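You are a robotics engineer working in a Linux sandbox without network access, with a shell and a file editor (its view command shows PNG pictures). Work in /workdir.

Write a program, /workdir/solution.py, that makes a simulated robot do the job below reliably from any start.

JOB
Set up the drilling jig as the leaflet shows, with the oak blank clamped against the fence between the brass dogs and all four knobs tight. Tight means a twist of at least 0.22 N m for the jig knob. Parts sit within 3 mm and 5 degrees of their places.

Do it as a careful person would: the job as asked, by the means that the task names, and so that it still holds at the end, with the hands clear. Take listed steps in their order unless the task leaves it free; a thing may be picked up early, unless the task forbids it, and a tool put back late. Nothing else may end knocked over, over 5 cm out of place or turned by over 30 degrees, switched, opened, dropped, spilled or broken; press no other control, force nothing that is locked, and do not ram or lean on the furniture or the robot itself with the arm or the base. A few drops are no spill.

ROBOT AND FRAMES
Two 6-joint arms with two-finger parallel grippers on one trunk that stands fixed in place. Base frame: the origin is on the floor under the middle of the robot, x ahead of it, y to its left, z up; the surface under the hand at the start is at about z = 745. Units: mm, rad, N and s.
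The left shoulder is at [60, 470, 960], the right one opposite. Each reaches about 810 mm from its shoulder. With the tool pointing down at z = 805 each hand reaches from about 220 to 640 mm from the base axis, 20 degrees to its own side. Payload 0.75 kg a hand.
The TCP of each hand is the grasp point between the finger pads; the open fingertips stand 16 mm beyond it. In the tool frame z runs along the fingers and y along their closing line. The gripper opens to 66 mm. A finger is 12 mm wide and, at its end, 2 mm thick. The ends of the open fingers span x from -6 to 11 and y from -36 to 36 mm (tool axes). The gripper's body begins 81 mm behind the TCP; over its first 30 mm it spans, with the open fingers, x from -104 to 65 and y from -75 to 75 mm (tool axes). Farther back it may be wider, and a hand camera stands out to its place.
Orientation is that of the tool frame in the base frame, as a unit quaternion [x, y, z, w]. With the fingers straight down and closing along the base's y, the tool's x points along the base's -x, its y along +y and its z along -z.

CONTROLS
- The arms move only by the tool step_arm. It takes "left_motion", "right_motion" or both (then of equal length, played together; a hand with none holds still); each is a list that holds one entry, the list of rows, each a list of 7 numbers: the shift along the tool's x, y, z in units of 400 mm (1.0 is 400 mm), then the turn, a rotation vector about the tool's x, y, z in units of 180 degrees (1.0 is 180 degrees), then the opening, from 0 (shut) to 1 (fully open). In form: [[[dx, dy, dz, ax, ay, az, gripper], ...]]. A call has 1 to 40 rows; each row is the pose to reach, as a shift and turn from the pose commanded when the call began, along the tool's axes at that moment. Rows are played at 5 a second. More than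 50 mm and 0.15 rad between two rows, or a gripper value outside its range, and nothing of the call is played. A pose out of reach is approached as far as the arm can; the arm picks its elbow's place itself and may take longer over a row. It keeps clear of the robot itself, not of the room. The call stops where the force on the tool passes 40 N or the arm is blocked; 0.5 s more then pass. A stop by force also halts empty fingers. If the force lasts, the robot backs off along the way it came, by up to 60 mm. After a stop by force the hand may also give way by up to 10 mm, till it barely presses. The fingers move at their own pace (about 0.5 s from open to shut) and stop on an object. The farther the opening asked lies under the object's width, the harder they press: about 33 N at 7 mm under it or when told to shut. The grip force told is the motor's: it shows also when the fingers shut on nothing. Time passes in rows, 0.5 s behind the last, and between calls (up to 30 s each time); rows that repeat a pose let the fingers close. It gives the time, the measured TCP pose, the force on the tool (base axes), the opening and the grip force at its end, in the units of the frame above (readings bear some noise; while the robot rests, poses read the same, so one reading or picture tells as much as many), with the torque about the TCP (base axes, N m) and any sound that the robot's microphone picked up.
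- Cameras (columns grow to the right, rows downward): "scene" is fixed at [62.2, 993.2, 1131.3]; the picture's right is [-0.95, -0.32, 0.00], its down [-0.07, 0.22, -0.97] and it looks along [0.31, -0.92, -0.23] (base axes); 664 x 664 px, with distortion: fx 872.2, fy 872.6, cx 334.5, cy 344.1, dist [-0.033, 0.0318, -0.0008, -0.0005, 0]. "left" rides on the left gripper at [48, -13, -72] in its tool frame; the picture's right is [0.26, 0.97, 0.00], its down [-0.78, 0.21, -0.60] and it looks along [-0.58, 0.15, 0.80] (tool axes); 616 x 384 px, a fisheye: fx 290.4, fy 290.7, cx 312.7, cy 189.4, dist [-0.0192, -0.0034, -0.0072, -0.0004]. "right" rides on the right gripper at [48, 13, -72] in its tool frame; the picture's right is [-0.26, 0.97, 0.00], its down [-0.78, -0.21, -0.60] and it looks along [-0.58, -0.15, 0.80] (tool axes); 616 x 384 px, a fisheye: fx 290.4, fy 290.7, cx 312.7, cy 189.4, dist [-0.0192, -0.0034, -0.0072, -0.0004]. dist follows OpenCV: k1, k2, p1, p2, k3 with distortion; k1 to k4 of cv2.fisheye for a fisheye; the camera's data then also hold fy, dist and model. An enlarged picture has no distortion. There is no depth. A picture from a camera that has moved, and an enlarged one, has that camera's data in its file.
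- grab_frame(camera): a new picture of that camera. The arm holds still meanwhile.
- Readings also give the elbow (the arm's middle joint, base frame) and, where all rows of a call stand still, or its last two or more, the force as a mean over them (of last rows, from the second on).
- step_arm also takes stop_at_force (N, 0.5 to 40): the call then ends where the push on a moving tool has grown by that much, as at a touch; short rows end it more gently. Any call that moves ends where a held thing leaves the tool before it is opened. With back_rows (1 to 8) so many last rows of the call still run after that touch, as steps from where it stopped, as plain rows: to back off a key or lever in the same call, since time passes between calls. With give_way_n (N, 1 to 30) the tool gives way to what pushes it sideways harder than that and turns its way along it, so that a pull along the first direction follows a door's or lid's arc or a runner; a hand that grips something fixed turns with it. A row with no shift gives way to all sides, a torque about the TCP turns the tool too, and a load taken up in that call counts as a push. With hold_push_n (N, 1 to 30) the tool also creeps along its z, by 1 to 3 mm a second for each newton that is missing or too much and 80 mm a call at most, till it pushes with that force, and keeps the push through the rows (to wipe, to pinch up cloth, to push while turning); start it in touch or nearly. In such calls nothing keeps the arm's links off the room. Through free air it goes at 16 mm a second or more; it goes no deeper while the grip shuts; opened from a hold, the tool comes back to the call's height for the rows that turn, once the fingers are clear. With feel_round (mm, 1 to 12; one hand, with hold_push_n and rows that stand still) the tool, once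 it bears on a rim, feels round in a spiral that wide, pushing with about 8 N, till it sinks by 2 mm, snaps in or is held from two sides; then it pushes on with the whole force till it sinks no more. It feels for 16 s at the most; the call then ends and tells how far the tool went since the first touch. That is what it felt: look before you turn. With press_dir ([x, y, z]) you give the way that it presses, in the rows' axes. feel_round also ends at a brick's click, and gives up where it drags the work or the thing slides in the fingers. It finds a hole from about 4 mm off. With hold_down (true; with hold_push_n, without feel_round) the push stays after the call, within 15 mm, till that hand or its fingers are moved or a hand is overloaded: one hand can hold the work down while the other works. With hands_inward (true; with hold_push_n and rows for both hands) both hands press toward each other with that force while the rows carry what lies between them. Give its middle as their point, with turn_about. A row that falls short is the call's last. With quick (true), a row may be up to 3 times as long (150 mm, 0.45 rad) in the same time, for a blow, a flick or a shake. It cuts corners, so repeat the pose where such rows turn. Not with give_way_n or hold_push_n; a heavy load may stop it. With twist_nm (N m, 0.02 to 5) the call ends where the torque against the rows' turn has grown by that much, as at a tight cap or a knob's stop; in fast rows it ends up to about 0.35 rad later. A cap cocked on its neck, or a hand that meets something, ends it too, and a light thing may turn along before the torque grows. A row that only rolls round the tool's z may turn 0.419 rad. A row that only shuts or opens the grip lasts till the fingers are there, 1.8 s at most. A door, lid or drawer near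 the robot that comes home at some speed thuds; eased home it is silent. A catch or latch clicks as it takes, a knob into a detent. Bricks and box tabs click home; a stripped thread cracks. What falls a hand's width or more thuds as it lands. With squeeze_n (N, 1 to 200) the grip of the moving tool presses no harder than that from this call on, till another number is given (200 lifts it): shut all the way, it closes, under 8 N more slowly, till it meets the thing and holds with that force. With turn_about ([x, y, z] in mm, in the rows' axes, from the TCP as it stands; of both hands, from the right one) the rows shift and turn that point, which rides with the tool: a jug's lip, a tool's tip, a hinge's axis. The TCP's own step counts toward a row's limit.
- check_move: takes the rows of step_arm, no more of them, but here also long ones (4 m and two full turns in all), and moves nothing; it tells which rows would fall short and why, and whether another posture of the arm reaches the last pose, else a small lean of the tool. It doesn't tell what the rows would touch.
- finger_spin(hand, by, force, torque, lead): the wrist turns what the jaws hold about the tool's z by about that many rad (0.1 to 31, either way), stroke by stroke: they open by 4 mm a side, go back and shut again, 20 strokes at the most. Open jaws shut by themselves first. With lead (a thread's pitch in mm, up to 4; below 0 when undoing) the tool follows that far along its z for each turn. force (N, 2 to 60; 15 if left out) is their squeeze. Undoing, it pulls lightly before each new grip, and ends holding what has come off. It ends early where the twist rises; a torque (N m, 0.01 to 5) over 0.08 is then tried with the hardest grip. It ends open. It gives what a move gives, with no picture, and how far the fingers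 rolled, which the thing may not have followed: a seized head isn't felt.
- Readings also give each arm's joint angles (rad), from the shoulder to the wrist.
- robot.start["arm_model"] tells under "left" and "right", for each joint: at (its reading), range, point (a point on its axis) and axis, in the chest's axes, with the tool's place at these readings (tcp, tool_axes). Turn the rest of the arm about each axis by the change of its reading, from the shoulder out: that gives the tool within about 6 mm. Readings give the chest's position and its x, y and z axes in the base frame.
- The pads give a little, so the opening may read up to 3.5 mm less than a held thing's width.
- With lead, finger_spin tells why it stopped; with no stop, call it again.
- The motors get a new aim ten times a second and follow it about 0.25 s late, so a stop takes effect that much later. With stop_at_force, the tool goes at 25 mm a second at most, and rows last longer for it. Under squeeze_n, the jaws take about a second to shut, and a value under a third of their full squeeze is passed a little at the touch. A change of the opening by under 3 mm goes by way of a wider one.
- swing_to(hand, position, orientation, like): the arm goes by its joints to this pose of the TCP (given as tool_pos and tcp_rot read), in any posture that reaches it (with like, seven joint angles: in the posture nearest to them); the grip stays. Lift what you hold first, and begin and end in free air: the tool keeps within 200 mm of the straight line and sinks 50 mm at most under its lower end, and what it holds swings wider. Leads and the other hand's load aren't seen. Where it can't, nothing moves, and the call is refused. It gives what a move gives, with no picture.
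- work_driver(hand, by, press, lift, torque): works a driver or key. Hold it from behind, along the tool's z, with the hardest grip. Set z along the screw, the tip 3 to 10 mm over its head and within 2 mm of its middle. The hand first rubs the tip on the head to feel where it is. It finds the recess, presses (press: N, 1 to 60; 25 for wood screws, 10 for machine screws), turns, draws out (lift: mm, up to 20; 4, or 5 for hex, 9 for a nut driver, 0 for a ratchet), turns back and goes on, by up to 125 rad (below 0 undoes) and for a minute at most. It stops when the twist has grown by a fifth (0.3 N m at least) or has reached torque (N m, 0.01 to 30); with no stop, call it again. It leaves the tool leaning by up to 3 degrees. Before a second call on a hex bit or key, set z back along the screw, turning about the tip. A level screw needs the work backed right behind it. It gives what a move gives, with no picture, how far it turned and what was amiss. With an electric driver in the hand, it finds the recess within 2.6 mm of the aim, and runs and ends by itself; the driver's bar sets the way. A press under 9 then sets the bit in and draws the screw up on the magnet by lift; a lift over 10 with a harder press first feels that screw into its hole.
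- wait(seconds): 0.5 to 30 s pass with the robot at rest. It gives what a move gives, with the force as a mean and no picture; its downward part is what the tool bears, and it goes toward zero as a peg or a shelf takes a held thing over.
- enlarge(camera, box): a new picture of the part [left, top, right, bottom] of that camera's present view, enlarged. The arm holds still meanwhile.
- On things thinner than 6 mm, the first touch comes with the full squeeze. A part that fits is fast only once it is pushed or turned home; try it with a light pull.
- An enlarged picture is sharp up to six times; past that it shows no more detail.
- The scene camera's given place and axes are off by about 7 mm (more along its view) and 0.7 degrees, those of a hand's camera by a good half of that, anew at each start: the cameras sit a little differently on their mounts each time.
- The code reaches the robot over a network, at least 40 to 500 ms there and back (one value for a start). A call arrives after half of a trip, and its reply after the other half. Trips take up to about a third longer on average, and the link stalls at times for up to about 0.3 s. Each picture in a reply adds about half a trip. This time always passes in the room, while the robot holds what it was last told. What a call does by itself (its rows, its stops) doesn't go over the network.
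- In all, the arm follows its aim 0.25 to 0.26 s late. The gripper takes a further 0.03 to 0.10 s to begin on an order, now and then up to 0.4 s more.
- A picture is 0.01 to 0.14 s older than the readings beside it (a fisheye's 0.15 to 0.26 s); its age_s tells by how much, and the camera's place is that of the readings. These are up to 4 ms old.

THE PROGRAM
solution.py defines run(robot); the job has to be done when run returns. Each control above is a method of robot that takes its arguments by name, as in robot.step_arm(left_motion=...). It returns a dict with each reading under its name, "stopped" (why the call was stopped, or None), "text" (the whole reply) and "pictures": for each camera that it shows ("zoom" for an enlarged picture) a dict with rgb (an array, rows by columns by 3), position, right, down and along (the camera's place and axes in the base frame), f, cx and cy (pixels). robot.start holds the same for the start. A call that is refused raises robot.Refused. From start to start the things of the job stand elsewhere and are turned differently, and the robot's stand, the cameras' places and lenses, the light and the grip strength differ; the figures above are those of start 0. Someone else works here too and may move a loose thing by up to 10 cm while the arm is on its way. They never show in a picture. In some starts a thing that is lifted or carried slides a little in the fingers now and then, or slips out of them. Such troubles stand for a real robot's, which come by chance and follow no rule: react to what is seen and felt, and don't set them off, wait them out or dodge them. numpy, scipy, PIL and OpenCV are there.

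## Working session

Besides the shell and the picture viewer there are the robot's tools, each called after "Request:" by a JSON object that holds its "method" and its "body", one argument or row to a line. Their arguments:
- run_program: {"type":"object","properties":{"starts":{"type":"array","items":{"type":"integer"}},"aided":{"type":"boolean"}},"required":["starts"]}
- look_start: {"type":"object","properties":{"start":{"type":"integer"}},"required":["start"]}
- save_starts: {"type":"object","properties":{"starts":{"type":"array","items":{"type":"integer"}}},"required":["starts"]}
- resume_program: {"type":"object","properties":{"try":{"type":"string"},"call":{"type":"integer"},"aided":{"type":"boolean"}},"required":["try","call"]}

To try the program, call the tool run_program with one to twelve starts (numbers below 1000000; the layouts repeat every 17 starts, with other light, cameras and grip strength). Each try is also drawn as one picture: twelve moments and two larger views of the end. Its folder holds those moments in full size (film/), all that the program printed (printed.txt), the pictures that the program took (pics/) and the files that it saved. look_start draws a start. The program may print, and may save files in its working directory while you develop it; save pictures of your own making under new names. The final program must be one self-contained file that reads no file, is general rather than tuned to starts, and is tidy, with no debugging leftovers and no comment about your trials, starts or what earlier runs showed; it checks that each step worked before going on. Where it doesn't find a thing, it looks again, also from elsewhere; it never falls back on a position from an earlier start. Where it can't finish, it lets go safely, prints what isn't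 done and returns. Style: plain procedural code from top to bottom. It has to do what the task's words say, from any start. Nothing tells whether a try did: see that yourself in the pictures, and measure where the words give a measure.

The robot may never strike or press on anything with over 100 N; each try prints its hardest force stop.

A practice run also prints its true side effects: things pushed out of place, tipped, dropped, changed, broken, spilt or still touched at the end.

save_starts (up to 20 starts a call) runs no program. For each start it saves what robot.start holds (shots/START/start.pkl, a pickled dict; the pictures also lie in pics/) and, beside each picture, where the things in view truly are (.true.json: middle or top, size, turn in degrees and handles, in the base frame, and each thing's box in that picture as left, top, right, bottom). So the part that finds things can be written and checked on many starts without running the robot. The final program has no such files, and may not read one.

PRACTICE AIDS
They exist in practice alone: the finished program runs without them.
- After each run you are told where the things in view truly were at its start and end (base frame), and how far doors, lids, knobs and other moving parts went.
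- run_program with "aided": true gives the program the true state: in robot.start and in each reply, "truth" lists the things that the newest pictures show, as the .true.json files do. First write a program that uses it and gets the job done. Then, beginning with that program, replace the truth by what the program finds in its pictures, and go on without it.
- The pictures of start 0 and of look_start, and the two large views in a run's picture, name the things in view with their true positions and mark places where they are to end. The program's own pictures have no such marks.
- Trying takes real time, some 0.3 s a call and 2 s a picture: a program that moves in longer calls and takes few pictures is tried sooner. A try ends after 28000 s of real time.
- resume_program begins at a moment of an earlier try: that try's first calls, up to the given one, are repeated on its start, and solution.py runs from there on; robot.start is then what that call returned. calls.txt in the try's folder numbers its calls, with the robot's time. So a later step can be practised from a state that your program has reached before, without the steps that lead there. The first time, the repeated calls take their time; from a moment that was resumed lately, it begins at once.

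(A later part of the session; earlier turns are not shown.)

Request:
{"method": "run_program", "body": {
  "starts": [58,59,60,61,62,63,64,65,66,67,68,69]
}}

```text
start 58: the program ran to its end; ended at 1810 s after 1056 calls; force stops 0; side effects: none; picture: runs/031_start58/film.png
truly, at the start (base frame, mm): drilling jig plate middle [470.0, -170.0, 796.0], turned -90.0 degrees; square insert middle [450.0, 50.0, 765.0], turned -90.0 degrees; cherry fence middle [322.0, -184.0, 774.0], turned 83.0 degrees; oak blank middle [535.0, -450.0, 765.0], turned -90.0 degrees; brass dog middle [545.0, 45.0, 776.0], turned 134.0 degrees; blue heel post middle [502.0, 67.0, 778.0], turned 132.0 degrees; red clamp arm middle [438.0, -429.0, 763.0], turned -26.0 degrees; brass dog middle [535.0, 100.0, 776.0], turned -90.0 degrees; blue heel post middle [501.0, 168.0, 778.0], turned -124.0 degrees; red clamp arm middle [369.0, -587.0, 757.0], turned 2.0 degrees; wide washer middle [358.0, 40.0, 765.0], turned -90.0 degrees; wide washer middle [358.0, -380.0, 765.0], turned -90.0 degrees; wide washer middle [302.0, 40.0, 765.0], turned -90.0 degrees; wide washer middle [302.0, -380.0, 765.0], turned -90.0 degrees; jig knob middle [315.0, 110.0, 767.0], turned -90.0 degrees; jig knob middle [315.0, -450.0, 767.0], turned -90.0 degrees
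truly, at the end (base frame, mm): drilling jig plate middle [460.0, -174.0, 796.0], turned -92.0 degrees; cherry fence middle [530.0, -176.0, 804.0], turned 88.0 degrees; oak blank middle [491.0, -174.0, 795.0], turned 88.0 degrees; brass dog middle [488.0, -266.0, 788.0], turned 41.0 degrees; blue heel post middle [392.0, -117.0, 790.0], turned 116.0 degrees; red clamp arm middle [440.0, -119.0, 811.0], turned -92.0 degrees; brass dog middle [493.0, -84.0, 788.0], turned 9.0 degrees; blue heel post middle [389.0, -228.0, 790.0], turned 175.0 degrees; red clamp arm middle [436.0, -229.0, 811.0], turned -91.0 degrees; wide washer middle [534.0, -57.0, 823.0], turned -70.0 degrees; jig knob middle [534.0, -57.0, 835.0], turned -75.0 degrees; jig knob middle [527.0, -296.0, 835.0], turned -53.0 degrees; jig knob middle [440.0, -119.0, 831.0], turned -150.0 degrees; jig knob middle [437.0, -229.0, 831.0], turned -48.0 degrees; drilling jig kit board middle [420.0, -170.0, 754.0], turned -90.0 degrees; spring clamp arm middle [497.0, 777.0, 870.0], turned to -0.0 degrees (shut 0.0, open 34.0)
truly, parts that move: spring clamp arm turns from 0 (shut) to 34 (open) degrees: -0 at the start, -0 to -0 on the way, -0 at the end
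The jig is set up.
fails [] calls 1056 real 3846

start 59: the program ran to its end; ended at 1665 s after 1046 calls; force stops 0; side effects: none; picture: runs/031_start59/film.png
truly, at the start (base frame, mm): drilling jig plate middle [520.0, -220.0, 796.0], turned -90.0 degrees; square insert middle [305.0, -79.0, 765.0], turned 12.0 degrees; cherry fence middle [370.0, -220.0, 774.0], turned -90.0 degrees; oak blank middle [585.0, -500.0, 765.0], turned -90.0 degrees; brass dog middle [585.0, -10.0, 776.0], turned -90.0 degrees; blue heel post middle [477.0, 70.0, 778.0], turned -33.0 degrees; red clamp arm middle [479.0, -448.0, 763.0], turned 12.0 degrees; brass dog middle [579.0, 68.0, 776.0], turned 58.0 degrees; blue heel post middle [630.0, 66.0, 778.0], turned 75.0 degrees; red clamp arm middle [412.0, -638.0, 759.0], turned 74.0 degrees; wide washer middle [408.0, -10.0, 765.0], turned -90.0 degrees; wide washer middle [408.0, -430.0, 765.0], turned -90.0 degrees; wide washer middle [352.0, -10.0, 765.0], turned -90.0 degrees; wide washer middle [352.0, -430.0, 765.0], turned -90.0 degrees; jig knob middle [365.0, 60.0, 767.0], turned -90.0 degrees; jig knob middle [365.0, -500.0, 767.0], turned -90.0 degrees
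truly, at the end (base frame, mm): drilling jig plate middle [514.0, -228.0, 796.0], turned -91.0 degrees; cherry fence middle [584.0, -230.0, 804.0], turned -91.0 degrees; oak blank middle [545.0, -227.0, 795.0], turned 89.0 degrees; brass dog middle [542.0, -319.0, 788.0], turned 15.0 degrees; blue heel post middle [446.0, -172.0, 790.0], turned -34.0 degrees; red clamp arm middle [494.0, -173.0, 811.0], turned -93.0 degrees; brass dog middle [546.0, -138.0, 788.0], turned 10.0 degrees; blue heel post middle [443.0, -282.0, 790.0], turned 14.0 degrees; red clamp arm middle [491.0, -283.0, 811.0], turned -91.0 degrees; wide washer middle [491.0, -283.0, 819.0], turned -76.0 degrees; wide washer middle [493.0, -173.0, 819.0], turned -86.0 degrees; wide washer middle [581.0, -349.0, 823.0], turned -90.0 degrees; jig knob middle [587.0, -110.0, 835.0], turned -101.0 degrees; jig knob middle [581.0, -350.0, 835.0], turned -49.0 degrees; jig knob middle [491.0, -282.0, 831.0], turned 93.0 degrees; jig knob middle [493.0, -172.0, 831.0], turned -48.0 degrees
The jig is set up.
fails [] calls 1046 real 3946

start 60: the program ran to its end; ended at 2128 s after 1112 calls; force stops 0; side effects: none; picture: runs/031_start60/film.png
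truly, at the start (base frame, mm): drilling jig plate middle [470.0, -170.0, 796.0], turned -90.0 degrees; square insert middle [481.0, 61.0, 765.0], turned -110.0 degrees; cherry fence middle [320.0, -170.0, 774.0], turned -90.0 degrees; oak blank middle [535.0, -450.0, 765.0], turned -90.0 degrees; brass dog middle [535.0, 40.0, 776.0], turned -90.0 degrees; blue heel post middle [277.0, -11.0, 778.0], turned -139.0 degrees; red clamp arm middle [454.0, -548.0, 763.0], turned -179.0 degrees; brass dog middle [535.0, 100.0, 776.0], turned -90.0 degrees; blue heel post middle [482.0, 2.0, 778.0], turned -18.0 degrees; red clamp arm middle [404.0, -430.0, 763.0], turned 0.0 degrees; wide washer middle [358.0, 40.0, 765.0], turned -90.0 degrees; wide washer middle [358.0, -380.0, 765.0], turned -90.0 degrees; wide washer middle [302.0, 40.0, 765.0], turned -90.0 degrees; wide washer middle [302.0, -380.0, 765.0], turned -90.0 degrees; jig knob middle [333.0, 120.0, 767.0], turned 160.0 degrees; jig knob middle [344.0, -435.0, 767.0], turned 102.0 degrees
truly, at the end (base frame, mm): drilling jig plate middle [457.0, -172.0, 796.0], turned -89.0 degrees; cherry fence middle [528.0, -169.0, 804.0], turned -89.0 degrees; oak blank middle [489.0, -169.0, 795.0], turned 91.0 degrees; blue heel post middle [386.0, -119.0, 790.0], turned -168.0 degrees; red clamp arm middle [437.0, -228.0, 811.0], turned -90.0 degrees; brass dog middle [485.0, -80.0, 788.0], turned 15.0 degrees; blue heel post middle [389.0, -228.0, 790.0], turned -1.0 degrees; red clamp arm middle [434.0, -117.0, 811.0], turned -89.0 degrees; wide washer middle [524.0, -50.0, 823.0], turned -65.0 degrees; wide washer middle [530.0, -289.0, 823.0], turned -98.0 degrees; jig knob middle [524.0, -50.0, 835.0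], turned 167.0 degrees; jig knob middle [530.0, -290.0, 835.0], turned 132.0 degrees; jig knob middle [434.0, -117.0, 831.0], turned 150.0 degrees; jig knob middle [436.0, -227.0, 831.0], turned -102.0 degrees; drilling jig kit board middle [420.0, -170.0, 754.0], turned -90.0 degrees; spring clamp arm middle [497.0, 777.0, 870.0], turned to -0.0 degrees (shut 0.0, open 34.0)
truly, parts that move: spring clamp arm turns from 0 (shut) to 34 (open) degrees: -0 at the start, -0 to -0 on the way, -0 at the end
The jig is set up.
fails [] calls 1112 real 4212

start 61: the program ran to its end; ended at 2196 s after 1183 calls; force stops 0; side effects: none; picture: runs/031_start61/film.png
truly, at the start (base frame, mm): drilling jig plate middle [520.0, -170.0, 796.0], turned -90.0 degrees; square insert middle [500.0, 50.0, 765.0], turned -90.0 degrees; cherry fence middle [370.0, -170.0, 774.0], turned -90.0 degrees; oak blank middle [576.0, -466.0, 765.0], turned 174.0 degrees; brass dog middle [585.0, 40.0, 776.0], turned -90.0 degrees; blue heel post middle [309.0, -110.0, 778.0], turned -130.0 degrees; red clamp arm middle [485.0, -538.0, 763.0], turned 81.0 degrees; brass dog middle [585.0, 100.0, 776.0], turned -90.0 degrees; blue heel post middle [547.0, 12.0, 778.0], turned 166.0 degrees; red clamp arm middle [573.0, -360.0, 763.0], turned 94.0 degrees; wide washer middle [408.0, 40.0, 765.0], turned -90.0 degrees; wide washer middle [408.0, -380.0, 765.0], turned -90.0 degrees; wide washer middle [352.0, 40.0, 765.0], turned -90.0 degrees; wide washer middle [352.0, -380.0, 765.0], turned -90.0 degrees; jig knob middle [349.0, 104.0, 767.0], turned 48.0 degrees; jig knob middle [345.0, -455.0, 767.0], turned -97.0 degrees
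truly, at the end (base frame, mm): drilling jig plate middle [504.0, -179.0, 796.0], turned -90.0 degrees; cherry fence middle [574.0, -180.0, 804.0], turned -90.0 degrees; oak blank middle [535.0, -178.0, 795.0], turned -90.0 degrees; brass dog middle [535.0, -269.0, 788.0], turned 179.0 degrees; blue heel post middle [434.0, -125.0, 790.0], turned -159.0 degrees; red clamp arm middle [483.0, -124.0, 811.0], turned -90.0 degrees; brass dog middle [534.0, -89.0, 788.0], turned -156.0 degrees; blue heel post middle [435.0, -234.0, 790.0], turned 46.0 degrees; red clamp arm middle [483.0, -235.0, 811.0], turned -90.0 degrees; wide washer middle [575.0, -60.0, 823.0], turned -81.0 degrees; wide washer middle [482.0, -124.0, 819.0], turned -67.0 degrees; wide washer middle [575.0, -299.0, 823.0], turned -90.0 degrees; jig knob middle [574.0, -59.0, 835.0], turned 33.0 degrees; jig knob middle [575.0, -299.0, 835.0], turned -93.0 degrees; jig knob middle [482.0, -124.0, 831.0], turned -90.0 degrees; drilling jig kit board middle [470.0, -170.0, 754.0], turned -90.0 degrees
The jig is set up.
fails [] calls 1183 real 4503

start 62: the program ran to its end; ended at 1635 s after 967 calls; force stops 0; side effects: none; picture: runs/031_start62/film.png
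truly, at the start (base frame, mm): drilling jig plate middle [520.0, -320.0, 796.0], turned -90.0 degrees; square insert middle [309.0, -270.0, 765.0], turned -113.0 degrees; cherry fence middle [370.0, -320.0, 774.0], turned -90.0 degrees; oak blank middle [585.0, -600.0, 765.0], turned -90.0 degrees; brass dog middle [585.0, -110.0, 776.0], turned -90.0 degrees; blue heel post middle [628.0, -107.0, 778.0], turned -107.0 degrees; red clamp arm middle [508.0, -661.0, 763.0], turned -176.0 degrees; brass dog middle [585.0, -50.0, 776.0], turned -90.0 degrees; blue heel post middle [453.0, 43.0, 778.0], turned 95.0 degrees; red clamp arm middle [447.0, -719.0, 763.0], turned 2.0 degrees; wide washer middle [408.0, -110.0, 765.0], turned -90.0 degrees; wide washer middle [408.0, -530.0, 765.0], turned -90.0 degrees; wide washer middle [352.0, -110.0, 765.0], turned -90.0 degrees; wide washer middle [352.0, -530.0, 765.0], turned -90.0 degrees; jig knob middle [365.0, -40.0, 767.0], turned -90.0 degrees; jig knob middle [365.0, -600.0, 767.0], turned -90.0 degrees
truly, at the end (base frame, mm): drilling jig plate middle [515.0, -323.0, 796.0], turned -92.0 degrees; square insert middle [544.0, -324.0, 777.0], turned -92.0 degrees; cherry fence middle [585.0, -325.0, 804.0], turned -91.0 degrees; oak blank middle [546.0, -323.0, 795.0], turned 89.0 degrees; brass dog middle [547.0, -234.0, 788.0], turned -80.0 degrees; blue heel post middle [447.0, -266.0, 790.0], turned -108.0 degrees; red clamp arm middle [495.0, -268.0, 811.0], turned -92.0 degrees; brass dog middle [542.0, -413.0, 788.0], turned -149.0 degrees; blue heel post middle [444.0, -376.0, 790.0], turned 49.0 degrees; red clamp arm middle [492.0, -377.0, 811.0], turned -92.0 degrees; wide washer middle [495.0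, -267.0, 819.0], turned -94.0 degrees; wide washer middle [582.0, -444.0, 823.0], turned -91.0 degrees; wide washer middle [588.0, -205.0, 823.0], turned -83.0 degrees; wide washer middle [492.0, -377.0, 819.0], turned -52.0 degrees; jig knob middle [589.0, -205.0, 835.0], turned -95.0 degrees; jig knob middle [582.0, -445.0, 835.0], turned -53.0 degrees
The jig is set up.
fails [] calls 967 real 3795

start 63: the program ran to its end; ended at 2206 s after 1249 calls; force stops 0; side effects: none; picture: runs/031_start63/film.png
truly, at the start (base frame, mm): drilling jig plate middle [470.0, -170.0, 796.0], turned -90.0 degrees; square insert middle [411.0, 34.0, 765.0], turned -6.0 degrees; cherry fence middle [320.0, -170.0, 774.0], turned -90.0 degrees; oak blank middle [535.0, -450.0, 765.0], turned -90.0 degrees; brass dog middle [535.0, 40.0, 776.0], turned -90.0 degrees; blue heel post middle [241.0, 178.0, 767.0], turned -178.0 degrees; red clamp arm middle [460.0, -430.0, 763.0], turned 0.0 degrees; brass dog middle [535.0, 100.0, 776.0], turned -90.0 degrees; blue heel post middle [439.0, 186.0, 778.0], turned -67.0 degrees; red clamp arm middle [404.0, -430.0, 763.0], turned 0.0 degrees; wide washer middle [358.0, 40.0, 765.0], turned -90.0 degrees; wide washer middle [358.0, -380.0, 765.0], turned -90.0 degrees; wide washer middle [302.0, 40.0, 765.0], turned -90.0 degrees; wide washer middle [302.0, -380.0, 765.0], turned -90.0 degrees; jig knob middle [315.0, 110.0, 767.0], turned -90.0 degrees; jig knob middle [315.0, -450.0, 767.0], turned -90.0 degrees
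truly, at the end (base frame, mm): drilling jig plate middle [464.0, -171.0, 796.0], turned -89.0 degrees; cherry fence middle [534.0, -169.0, 804.0], turned -89.0 degrees; oak blank middle [495.0, -169.0, 795.0], turned -89.0 degrees; brass dog middle [495.0, -260.0, 788.0], turned -15.0 degrees; blue heel post middle [394.0, -227.0, 790.0], turned -10.0 degrees; red clamp arm middle [443.0, -226.0, 811.0], turned -89.0 degrees; blue heel post middle [393.0, -116.0, 790.0], turned -111.0 degrees; red clamp arm middle [441.0, -116.0, 811.0], turned -89.0 degrees; wide washer middle [531.0, -49.0, 823.0], turned -64.0 degrees; wide washer middle [535.0, -289.0, 823.0], turned -93.0 degrees; jig knob middle [532.0, -49.0, 835.0], turned -142.0 degrees; jig knob middle [536.0, -289.0, 835.0], turned -92.0 degrees; jig knob middle [441.0, -116.0, 831.0], turned 94.0 degrees; jig knob middle [442.0, -226.0, 831.0], turned -44.0 degrees; drilling jig kit board middle [420.0, -170.0, 754.0], turned -90.0 degrees; spring clamp arm middle [497.0, 777.0, 870.0], turned to -0.0 degrees (shut 0.0, open 34.0)
truly, parts that move: spring clamp arm turns from 0 (shut) to 34 (open) degrees: -0 at the start, -0 to -0 on the way, -0 at the end
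The jig is set up.
fails [] calls 1249 real 4462

start 64: the program ran to its end; ended at 1986 s after 1000 calls; force stops 0; side effects: none; picture: runs/031_start64/film.png
truly, at the start (base frame, mm): drilling jig plate middle [453.0, -41.0, 796.0], turned -88.0 degrees; square insert middle [450.0, 150.0, 765.0], turned -90.0 degrees; cherry fence middle [320.0, -70.0, 774.0], turned -90.0 degrees; oak blank middle [535.0, -350.0, 765.0], turned -90.0 degrees; brass dog middle [554.0, 153.0, 776.0], turned 42.0 degrees; blue heel post middle [267.0, 268.0, 778.0], turned -17.0 degrees; red clamp arm middle [460.0, -330.0, 763.0], turned 0.0 degrees; brass dog middle [535.0, 200.0, 776.0], turned -90.0 degrees; blue heel post middle [552.0, 308.0, 778.0], turned 14.0 degrees; red clamp arm middle [404.0, -330.0, 763.0], turned 0.0 degrees; wide washer middle [358.0, 140.0, 765.0], turned -90.0 degrees; wide washer middle [358.0, -280.0, 765.0], turned -90.0 degrees; wide washer middle [302.0, 140.0, 765.0], turned -90.0 degrees; wide washer middle [302.0, -280.0, 765.0], turned -90.0 degrees; jig knob middle [315.0, 210.0, 767.0], turned -90.0 degrees; jig knob middle [315.0, -350.0, 767.0], turned -90.0 degrees
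truly, at the end (base frame, mm): drilling jig plate middle [452.0, -42.0, 796.0], turned -87.0 degrees; square insert middle [481.0, -40.0, 777.0], turned -87.0 degrees; cherry fence middle [521.0, -39.0, 804.0], turned -88.0 degrees; oak blank middle [482.0, -39.0, 795.0], turned -88.0 degrees; brass dog middle [485.0, -131.0, 788.0], turned 120.0 degrees; blue heel post middle [379.0, 10.0, 790.0], turned 1.0 degrees; red clamp arm middle [428.0, 13.0, 811.0], turned -87.0 degrees; brass dog middle [478.0, 50.0, 788.0], turned 98.0 degrees; blue heel post middle [385.0, -100.0, 790.0], turned -28.0 degrees; red clamp arm middle [433.0, -97.0, 811.0], turned -87.0 degrees; wide washer middle [427.0, 13.0, 819.0], turned -109.0 degrees; wide washer middle [526.0, -158.0, 823.0], turned 145.0 degrees; wide washer middle [516.0, 81.0, 823.0], turned -111.0 degrees; wide washer middle [432.0, -97.0, 819.0], turned -75.0 degrees; jig knob middle [427.0, 12.0, 831.0], turned -114.0 degrees; jig knob middle [527.0, -159.0, 835.0], turned -75.0 degrees
The jig is set up.
fails [] calls 1000 real 4017

start 65: the program ran to its end; ended at 1750 s after 1006 calls; force stops 0; side effects: none; picture: runs/031_start65/film.png
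truly, at the start (base frame, mm): drilling jig plate middle [520.0, -220.0, 796.0], turned -90.0 degrees; square insert middle [520.0, 6.0, 765.0], turned -10.0 degrees; cherry fence middle [370.0, -220.0, 774.0], turned -90.0 degrees; oak blank middle [585.0, -500.0, 765.0], turned -90.0 degrees; brass dog middle [585.0, -10.0, 776.0], turned -90.0 degrees; blue heel post middle [428.0, 44.0, 778.0], turned -79.0 degrees; red clamp arm middle [484.0, -628.0, 762.0], turned 12.0 degrees; brass dog middle [601.0, 49.0, 776.0], turned -95.0 degrees; blue heel post middle [286.0, -70.0, 767.0], turned 40.0 degrees; red clamp arm middle [384.0, -648.0, 752.0], turned -106.0 degrees; wide washer middle [408.0, -10.0, 765.0], turned -90.0 degrees; wide washer middle [408.0, -430.0, 765.0], turned -90.0 degrees; wide washer middle [352.0, -10.0, 765.0], turned -90.0 degrees; wide washer middle [352.0, -430.0, 765.0], turned -90.0 degrees; jig knob middle [365.0, 60.0, 767.0], turned -90.0 degrees; jig knob middle [365.0, -500.0, 767.0], turned -90.0 degrees
truly, at the end (base frame, mm): drilling jig plate middle [508.0, -223.0, 796.0], turned -90.0 degrees; square insert middle [537.0, -223.0, 777.0], turned -91.0 degrees; cherry fence middle [577.0, -223.0, 804.0], turned -90.0 degrees; oak blank middle [538.0, -222.0, 795.0], turned -90.0 degrees; brass dog middle [537.0, -314.0, 788.0], turned -166.0 degrees; brass dog middle [538.0, -133.0, 788.0], turned -157.0 degrees; red clamp arm middle [486.0, -279.0, 811.0], turned -91.0 degrees; wide washer middle [579.0, -103.0, 823.0], turned -84.0 degrees; wide washer middle [485.0, -278.0, 819.0], turned -84.0 degrees; jig knob middle [579.0, -104.0, 835.0], turned -139.0 degrees; jig knob middle [577.0, -344.0, 835.0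], turned -92.0 degrees; jig knob middle [486.0, -168.0, 831.0], turned -32.0 degrees; jig knob middle [485.0, -278.0, 831.0], turned -45.0 degrees; drilling jig kit board middle [470.0, -220.0, 754.0], turned -90.0 degrees; spring clamp arm middle [547.0, 727.0, 870.0], turned to -0.0 degrees (shut 0.0, open 34.0); spring clamp middle [573.0, 754.0, 870.0], turned -50.0 degrees
truly, parts that move: spring clamp arm turns from 0 (shut) to 34 (open) degrees: -0 at the start, -0 to -0 on the way, -0 at the end
The jig is set up.
fails [] calls 1006 real 3849

start 66: the program ran to its end; ended at 495 s after 260 calls; force stops 0; side effects: dt fence is still touched; picture: runs/031_start66/film.png
truly, at the start (base frame, mm): drilling jig plate middle [520.0, -120.0, 796.0], turned -90.0 degrees; square insert middle [306.0, 24.0, 765.0], turned -75.0 degrees; cherry fence middle [370.0, -120.0, 774.0], turned -90.0 degrees; oak blank middle [585.0, -400.0, 765.0], turned -90.0 degrees; brass dog middle [585.0, 90.0, 776.0], turned -90.0 degrees; blue heel post middle [276.0, 103.0, 753.0], turned -89.0 degrees; red clamp arm middle [638.0, -450.0, 763.0], turned -179.0 degrees; brass dog middle [585.0, 150.0, 776.0], turned -90.0 degrees; blue heel post middle [531.0, 243.0, 778.0], turned 147.0 degrees; red clamp arm middle [494.0, -477.0, 763.0], turned -20.0 degrees; wide washer middle [408.0, 90.0, 765.0], turned -90.0 degrees; wide washer middle [408.0, -330.0, 765.0], turned -90.0 degrees; wide washer middle [352.0, 90.0, 765.0], turned -90.0 degrees; wide washer middle [352.0, -330.0, 765.0], turned -90.0 degrees; jig knob middle [365.0, 160.0, 767.0], turned -90.0 degrees; jig knob middle [365.0, -400.0, 767.0], turned -90.0 degrees
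truly, at the end (base frame, mm): drilling jig plate middle [521.0, -121.0, 796.0], turned -90.0 degrees; square insert middle [550.0, -121.0, 777.0], turned -90.0 degrees; cherry fence middle [590.0, -92.0, 871.0], turned 90.0 degrees; oak blank middle [585.0, -400.0, 765.0], turned -90.0 degrees; brass dog middle [585.0, 90.0, 776.0], turned -90.0 degrees; blue heel post middle [276.0, 103.0, 753.0], turned -89.0 degrees; red clamp arm middle [638.0, -450.0, 763.0], turned -179.0 degrees; brass dog middle [585.0, 150.0, 776.0], turned -90.0 degrees; blue heel post middle [531.0, 243.0, 778.0], turned 147.0 degrees; red clamp arm middle [494.0, -477.0, 763.0], turned -19.0 degrees; wide washer middle [408.0, 90.0, 765.0], turned -90.0 degrees; wide washer middle [408.0, -330.0, 765.0], turned -90.0 degrees; wide washer middle [352.0, 90.0, 765.0], turned -90.0 degrees; wide washer middle [352.0, -330.0, 765.0], turned -90.0 degrees; jig knob middle [365.0, 160.0, 767.0], turned -90.0 degrees; jig knob middle [365.0, -400.0, 767.0], turned -90.0 degrees

fails [] calls 260 real 1222

start 67: the program ran to its end; ended at 1948 s after 1086 calls; force stops 0; side effects: none; picture: runs/031_start67/film.png
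truly, at the start (base frame, mm): drilling jig plate middle [520.0, -70.0, 796.0], turned -90.0 degrees; square insert middle [307.0, 27.0, 765.0], turned -166.0 degrees; cherry fence middle [370.0, -70.0, 774.0], turned -90.0 degrees; oak blank middle [568.0, -334.0, 765.0], turned 53.0 degrees; brass dog middle [585.0, 140.0, 776.0], turned -90.0 degrees; blue heel post middle [528.0, 119.0, 778.0], turned -45.0 degrees; red clamp arm middle [315.0, -325.0, 763.0], turned 180.0 degrees; brass dog middle [585.0, 200.0, 776.0], turned -90.0 degrees; blue heel post middle [563.0, 263.0, 778.0], turned -138.0 degrees; red clamp arm middle [454.0, -330.0, 763.0], turned 0.0 degrees; wide washer middle [408.0, 140.0, 765.0], turned -90.0 degrees; wide washer middle [408.0, -280.0, 765.0], turned -90.0 degrees; wide washer middle [352.0, 140.0, 765.0], turned -90.0 degrees; wide washer middle [352.0, -280.0, 765.0], turned -90.0 degrees; jig knob middle [365.0, 210.0, 767.0], turned -90.0 degrees; jig knob middle [373.0, -357.0, 767.0], turned -36.0 degrees
truly, at the end (base frame, mm): drilling jig plate middle [511.0, -64.0, 796.0], turned -86.0 degrees; cherry fence middle [580.0, -59.0, 804.0], turned -86.0 degrees; oak blank middle [540.0, -62.0, 795.0], turned 93.0 degrees; brass dog middle [534.0, 28.0, 788.0], turned -72.0 degrees; blue heel post middle [437.0, -14.0, 790.0], turned -55.0 degrees; red clamp arm middle [484.0, -11.0, 811.0], turned -87.0 degrees; brass dog middle [547.0, -152.0, 788.0], turned 171.0 degrees; blue heel post middle [445.0, -124.0, 790.0], turned -74.0 degrees; red clamp arm middle [493.0, -120.0, 811.0], turned -86.0 degrees; wide washer middle [572.0, 61.0, 823.0], turned 49.0 degrees; wide washer middle [493.0, -120.0, 819.0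], turned -86.0 degrees; wide washer middle [485.0, -11.0, 819.0], turned -125.0 degrees; wide washer middle [589.0, -178.0, 823.0], turned -79.0 degrees; jig knob middle [572.0, 61.0, 835.0], turned 141.0 degrees; jig knob middle [589.0, -179.0, 835.0], turned -33.0 degrees; jig knob middle [485.0, -11.0, 831.0], turned 178.0 degrees
The jig is set up.
fails [] calls 1086 real 4252

start 68: the program ran to its end; ended at 1799 s after 1084 calls; force stops 1, the hardest at 40 N; side effects: none; picture: runs/031_start68/film.png
truly, at the start (base frame, mm): drilling jig plate middle [470.0, -170.0, 796.0], turned -90.0 degrees; square insert middle [450.0, 50.0, 765.0], turned -90.0 degrees; cherry fence middle [320.0, -170.0, 774.0], turned -90.0 degrees; oak blank middle [535.0, -450.0, 765.0], turned -90.0 degrees; brass dog middle [535.0, 40.0, 776.0], turned -90.0 degrees; blue heel post middle [388.0, 193.0, 778.0], turned 73.0 degrees; red clamp arm middle [410.0, -458.0, 763.0], turned 90.0 degrees; brass dog middle [535.0, 100.0, 776.0], turned -90.0 degrees; blue heel post middle [528.0, 165.0, 778.0], turned 71.0 degrees; red clamp arm middle [367.0, -590.0, 752.0], turned -90.0 degrees; wide washer middle [358.0, 40.0, 765.0], turned -90.0 degrees; wide washer middle [358.0, -380.0, 765.0], turned -90.0 degrees; wide washer middle [302.0, 40.0, 765.0], turned -90.0 degrees; wide washer middle [302.0, -380.0, 765.0], turned -90.0 degrees; jig knob middle [315.0, 110.0, 767.0], turned -90.0 degrees; jig knob middle [315.0, -450.0, 767.0], turned -90.0 degrees
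truly, at the end (base frame, mm): drilling jig plate middle [462.0, -173.0, 796.0], turned -91.0 degrees; cherry fence middle [532.0, -175.0, 804.0], turned -91.0 degrees; oak blank middle [493.0, -173.0, 795.0], turned -91.0 degrees; brass dog middle [490.0, -265.0, 788.0], turned 179.0 degrees; blue heel post middle [391.0, -227.0, 790.0], turned 29.0 degrees; red clamp arm middle [442.0, -118.0, 811.0], turned -91.0 degrees; blue heel post middle [394.0, -117.0, 790.0], turned 40.0 degrees; red clamp arm middle [439.0, -227.0, 811.0], turned -90.0 degrees; wide washer middle [536.0, -55.0, 823.0], turned -65.0 degrees; wide washer middle [441.0, -119.0, 819.0], turned -68.0 degrees; wide washer middle [530.0, -294.0, 823.0], turned -90.0 degrees; jig knob middle [536.0, -55.0, 835.0], turned -145.0 degrees; jig knob middle [530.0, -295.0, 835.0], turned -53.0 degrees; jig knob middle [442.0, -118.0, 831.0], turned 86.0 degrees; jig knob middle [439.0, -228.0, 831.0], turned 148.0 degrees; drilling jig kit board middle [420.0, -170.0, 754.0], turned -90.0 degrees
The jig is set up.
fails [] calls 1084 real 3838

start 69: the program ran to its end; ended at 2442 s after 1165 calls; force stops 0; side effects: none; picture: runs/031_start69/film.png
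truly, at the start (base frame, mm): drilling jig plate middle [520.0, -220.0, 796.0], turned -90.0 degrees; square insert middle [500.0, 0.0, 765.0], turned -90.0 degrees; cherry fence middle [370.0, -220.0, 774.0], turned -90.0 degrees; oak blank middle [600.0, -509.0, 765.0], turned -72.0 degrees; brass dog middle [600.0, -26.0, 776.0], turned -128.0 degrees; blue heel post middle [571.0, 168.0, 778.0], turned -19.0 degrees; red clamp arm middle [510.0, -480.0, 763.0], turned 0.0 degrees; brass dog middle [581.0, 37.0, 776.0], turned -123.0 degrees; blue heel post middle [606.0, 121.0, 778.0], turned -33.0 degrees; red clamp arm middle [454.0, -480.0, 763.0], turned 0.0 degrees; wide washer middle [408.0, -10.0, 765.0], turned -90.0 degrees; wide washer middle [408.0, -430.0, 765.0], turned -90.0 degrees; wide washer middle [352.0, -10.0, 765.0], turned -90.0 degrees; wide washer middle [352.0, -430.0, 765.0], turned -90.0 degrees; jig knob middle [376.0, 59.0, 767.0], turned -86.0 degrees; jig knob middle [365.0, -500.0, 767.0], turned -90.0 degrees
truly, at the end (base frame, mm): drilling jig plate middle [515.0, -220.0, 796.0], turned -90.0 degrees; square insert middle [544.0, -220.0, 777.0], turned 179.0 degrees; cherry fence middle [585.0, -221.0, 804.0], turned -91.0 degrees; oak blank middle [546.0, -219.0, 795.0], turned 89.0 degrees; brass dog middle [546.0, -129.0, 788.0], turned -128.0 degrees; blue heel post middle [446.0, -164.0, 790.0], turned -80.0 degrees; red clamp arm middle [493.0, -276.0, 811.0], turned -90.0 degrees; brass dog middle [545.0, -311.0, 788.0], turned -34.0 degrees; blue heel post middle [444.0, -274.0, 790.0], turned -96.0 degrees; red clamp arm middle [494.0, -164.0, 811.0], turned -91.0 degrees; wide washer middle [494.0, -165.0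, 819.0], turned 157.0 degrees; jig knob middle [586.0, -100.0, 835.0], turned -140.0 degrees; jig knob middle [584.0, -340.0, 835.0], turned -50.0 degrees; jig knob middle [492.0, -275.0, 831.0], turned 12.0 degrees; jig knob middle [493.0, -165.0, 831.0], turned 88.0 degrees; drilling jig kit board middle [471.0, -220.0, 754.0], turned -90.0 degrees
The jig is set up.
fails [] calls 1165 real 4476
```

```bash
cd /workdir; cat dev/c.sh; cat dev/show.sh; tail -c 6000 runs/031_start66/out.txt; echo; cat runs/031_start66/printed.txt | tail -20
```

```text
#!/bin/bash
grep -v -E "NOTE None stops so far" | sed 's/\[ */[/g; s/  */ /g' | cut -c1-${1:-160}
#!/bin/bash
# run step tail head : the main lines of a failed step
awk -v k="$2" '/^STEP FAILED/{ if ($3==k) {printf "%s", buf; print; exit} buf=""; next} {buf=buf $0 "\n"}' /workdir/runs/$1/out.txt | grep -E "^(==|pick|nudge|LOOKED|DROPPED|STEP|  found|  pushed|  home|  set down|  miss|  not in|  pressed|# .*STOPPED|  turned|  pulled)" | tail -$3 | head -${4:-99} | /workdir/dev/c.sh ${5:-130}; echo
-0.1 -0.2 -0.1  0.2] landed [ 2.1  0.1 -0.4  0.  -0.1  0.5] F 4.0
    stirred [ 2.1  0.5 -0.5  0.3  0.4  0.4] F 5.7
  grip [-0.3 -0.1  0.1  0.3  0.3 -0.2] match 0.98 good 50
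  plate [ 0.1  0.1  0.3 -0.  -0.1  0. ] match 1.00 good 119 [0.1 0.2 0.3]
  dab 3 aim [-0.7  0.5 -0.1] poised [-0.1 -0.4 -0.1  0.1  0.1] landed [ 0.7  0.6 -0.1 -0.1  0.2 -0. ] F 4.0
    stirred [ 0.8  1.3 -0.3  0.1  0.4  0.1] F 3.0
  dab 4 aim [ 0.2 -1.  -0.3] poised [-0.4 -0.1 -0.5  0.8  0.2] landed [ 1.7 -0.6 -0.5 -0.4  0.8 -0. ] F 9.1
    stirred [ 1.8 -0.1 -0.5 -0.1  1.3 -0.3] F 8.3
  grip [-0.1  0.  -0.1  0.2 -0.1  0. ] match 0.94 good 50
  plate [-0.  -0.   0.5 -0.  -0.1  0. ] match 1.00 good 120 [0.1 0.2 0.2]
  dab 5 aim [0.6 1.  0.5] poised [-0.1 -0.4 -0.1  1.4  0.1] landed [ 1.9  0.7 -0.5  0.1  1.3  0.6] F 3.0
    stirred [ 2.8  0.5 -0.6  0.3  1.7  0.5] F 2.0
  dab 6 aim [-1.3 -0.4 -0.4] poised [ 0.3 -0.3 -0.2  0.2  0.2] landed [ 1.7  0.7 -0.6  0.3  0.2 -0.5] F 7.8
    stirred [-0.3  0.6 -0.8  0.2  0.9 -0.2] F 4.3
  grip [-0.2 -0.   0.1 -0.2  0.2  0.2] match 0.92 good 48
  plate [-0.6 -0.1  0.4 -0.1 -0.   0. ] match 1.00 good 117 [0.1 0.2 0.3]
  dab 7 aim [ 1.3 -0.7 -0.2] poised [ 0.6  0.1  0.  -0.1 -0. ] landed [ 4.1  0.3 -0.4  0.3  0.  -0.2] F 4.6
    stirred [ 2.3  0.1 -0.4  0.3  0.9 -0.3] F 4.6
  dab 8 aim [-0.6  1.5  0.7] poised [-0.3 -0.3  0.4  1.3  0.2] landed [ 0.7  3.4 -4.7  0.7  1.4  0.5] F 0.5
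  sink [ 1.6  4.5 38.5  0.4 -0.3  0.2] F [11.0, 5.1, 0.0]
  sink [ 1.7  4.6 38.   0.6 -0.5  0.1] F [-8.5, -4.5, 6.8]
  sink [ 2.2  5.1 37.5  0.9 -0.4 -0. ] F [5.3, 1.1, 8.0]
  sink [ 2.4  5.2 37.4  1.  -0.4 -0.1] F [5.8, 0.8, 8.2]
  regrip? 0.54 31 -> 0.95 38 [ 0.  -4.4  2.5 -7.6  0.1 -0.2]
  grip [ 2.9  0.2 -3.3  0.2  6.3 -1.1] match 0.95 good 38
  ends [49.1 27.6]
  not in [49.1 27.6]
  grip [-0.3  0.5 -0.1  0.9 -0.7 -0.2] match 0.90 good 27
  plate [-1.1  1.9  0.2  0.  -0.5  0.2] match 0.91 good 95 [0.3 0.4 0.4]
  dab 9 aim [-0.6 -1.6 -0.6] poised [-0.3  1.2 -0.2 -0.5  0.1] landed [ 0.3 -1.  -2.9 -0.2 -0.7 -0.2] F 0.9
    stirred [-0.3 -1.4 -3.8 -0.3  0.1 -0.6] F 0.0
  dab 10 aim [1.6 0.8 0. ] poised [ 0.3 -0.1  0.2 -0.7 -0. ] landed [ 3.9  1.4  1.2  0.6 -1.   0.2] F 5.1
    stirred [ 3.6  1.2  1.3  0.6 -0.4 -0.1] F 0.2
  grip [ 1.1 -0.7  1.1 -0.4  0.7  1. ] match 0.91 good 39
  plate [ 2.  -2.5 -0.1  0.  -0.  -0.7] match 1.00 good 105 [0.2 0.3 0.3]
  dab 11 aim [-1.8  0.6  0.7] poised [-0.4  0.3 -0.1  0.4  0. ] landed [-2.5  0.8 -1.7 -0.   0.6  0.7] F 0.6
    stirred [-2.5 -0.  -5.  -0.   0.7  0.7] F -0.3
  sink [-0.1  0.  43.   0.3 -0.3  0.1] F [9.3, 3.4, -2.1]
  sink [ 0.3  0.4 40.3  0.1 -0.4  0.2] F [-4.9, -2.8, -0.1]
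  sink [ 0.6  0.7 36.3  0.3 -0.4  0.2] F [-0.2, -0.6, 1.7]
  sink [ 0.6  1.2 32.9  0.1 -0.4  0.1] F [-10.2, -5.5, 2.6]
  sink [ 0.9  1.7 32.4  0.8 -0.1  0.1] F [-0.4, -2.2, 8.3]
  sink [ 0.9  1.7 32.3  0.8  0.3  0. ] F [1.0, -1.9, 8.4]
  grip [ 0.4  0.  -0.5 -0.1  1.2  0. ] match 0.93 good 37
  ends [32.4 32.2]
  plate [ 0.2 -0.5  0.3  0.  -0.1  0. ] match 0.96 good 89 [0.3 0.3 0.4]
  home [ 0.1 -0.   8.1 -0.9  0.6 -0.2] match 0.43 good 25 fill 1.00
  plate [-0.   0.3 -0.1  0.  -0.  -0. ] match 1.00 good 116 [0.1 0.1 0.1]
  home [-0.1  0.  -2.2  0.2  0.1  0.2] match 0.43 good 51 fill 0.25
  plate [ 0.3 -0.2  0.2 -0.  -0.1  0. ] match 1.00 good 130 [0.1 0.1 0.1]
  home [-0.   0.  -5.7  0.1  3.9  0.1] match 0.60 good 62 fill 0.25
  found fence [ 587.3 -144.   818.4] tilt 2 score 0.72
LOOKED fence True last [ 587.8 -118.3  818.2] calls 4 14s truth []
== fence [70.  0. 30.] right cost 3.9  call 250 473.6
pick fence right tilt 37 [ 587.3 -144.   818.4] [-0.1 -3.9 -0.1] match 0.84 seen 0.54 fill 0.94
  miss [-0.2 -0.6 -0.6] [ 0.8  0.5 -0.1] width 27.4
Traceback (most recent call last):
  File "solution.py", line 2312, in run
    try: job(rb)
         ~~~^^^^
  File "solution.py", line 2227, in run
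    do_step(steps[0][0], steps[0][2])
    ~~~~~~~^^^^^^^^^^^^^^^^^^^^^^^^^^
  File "solution.py", line 2301, in do_step
    try: real_step(kind,home)
         ~~~~~~~~~^^^^^^^^^^^
  File "solution.py", line 2207, in do_step
    part = part or install(kind, home)
                   ~~~~~~~^^^^^^^^^^^^
  File "solution.py", line 2174, in install
    elif pick(plan) and not put_in(plan) and not stays_in(plan):
                            ~~~~~~^^^^^^
  File "solution.py", line 1734, in put_in
    if not approach(plan, seat_of):
           ~~~~~~~~^^^^^^^^^^^^^^^
  File "solution.py", line 2288, in approach
    return real_approach(plan,seat_of)
  File "solution.py", line 1724, in approach
    seat = seat_of(True)
  File "solution.py", line 1707, in seat_of
    measure_grip(h, view)
    ~~~~~~~~~~~~^^^^^^^^^
  File "solution.py", line 1514, in measure_grip
    other = max((fit(kind, T, [view], (3, 1, 3, 2, 6, 2), reaches, others, tool) for T in starts), key=lambda f: f['good'] * f['match'])
  File "solution.py", line 1514, in <genexpr>
    other = max((fit(kind, T, [view], (3, 1, 3, 2, 6, 2), reaches, others, tool) for T in starts), key=lambda f: f['good'] * f['match'])
                 ~~~^^^^^^^^^^^^^^^^^^^^^^^^^^^^^^^^^^^^^^^^^^^^^^^^^^^^^^^^^^^^
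  File "solution.py", line 517, in fit
    terms = [edge_terms(*member, T, view, image, reach, others)
             ~~~~~~~~~~^^^^^^^^^^^^^^^^^^^^^^^^^^^^^^^^^^^^^^^^
  File "solution.py", line 491, in edge_terms
    keep = (sample(mask, uv) > 0) & (uv.min(1) > 3) & np.all(uv < np.array(mask.shape[::-1]) - 4, 1)
            ~~~~~~^^^^^^^^^^
  File "solution.py", line 383, in sample
    return sample(image, uv[None], outside)[0]
           ~~~~~~^^^^^^^^^^^^^^^^^^^^^^^^^^
  File "solution.py", line 384, in sample
    return cv2.remap(image, uv[..., 0], uv[..., 1], cv2.INTER_LINEAR, borderValue=outside)
           ~~~~~~~~~^^^^^^^^^^^^^^^^^^^^^^^^^^^^^^^^^^^^^^^^^^^^^^^^^^^^^^^^^^^^^^^^^^^^^^
cv2.error: OpenCV(4.12.0) /io/opencv/modules/imgproc/src/imgwarp.cpp:1703: error: (-215:Assertion failed) !_map1.empty() in function 'remap'

fails [] calls 260 real 1222


fails [] calls 260 real 1222
```

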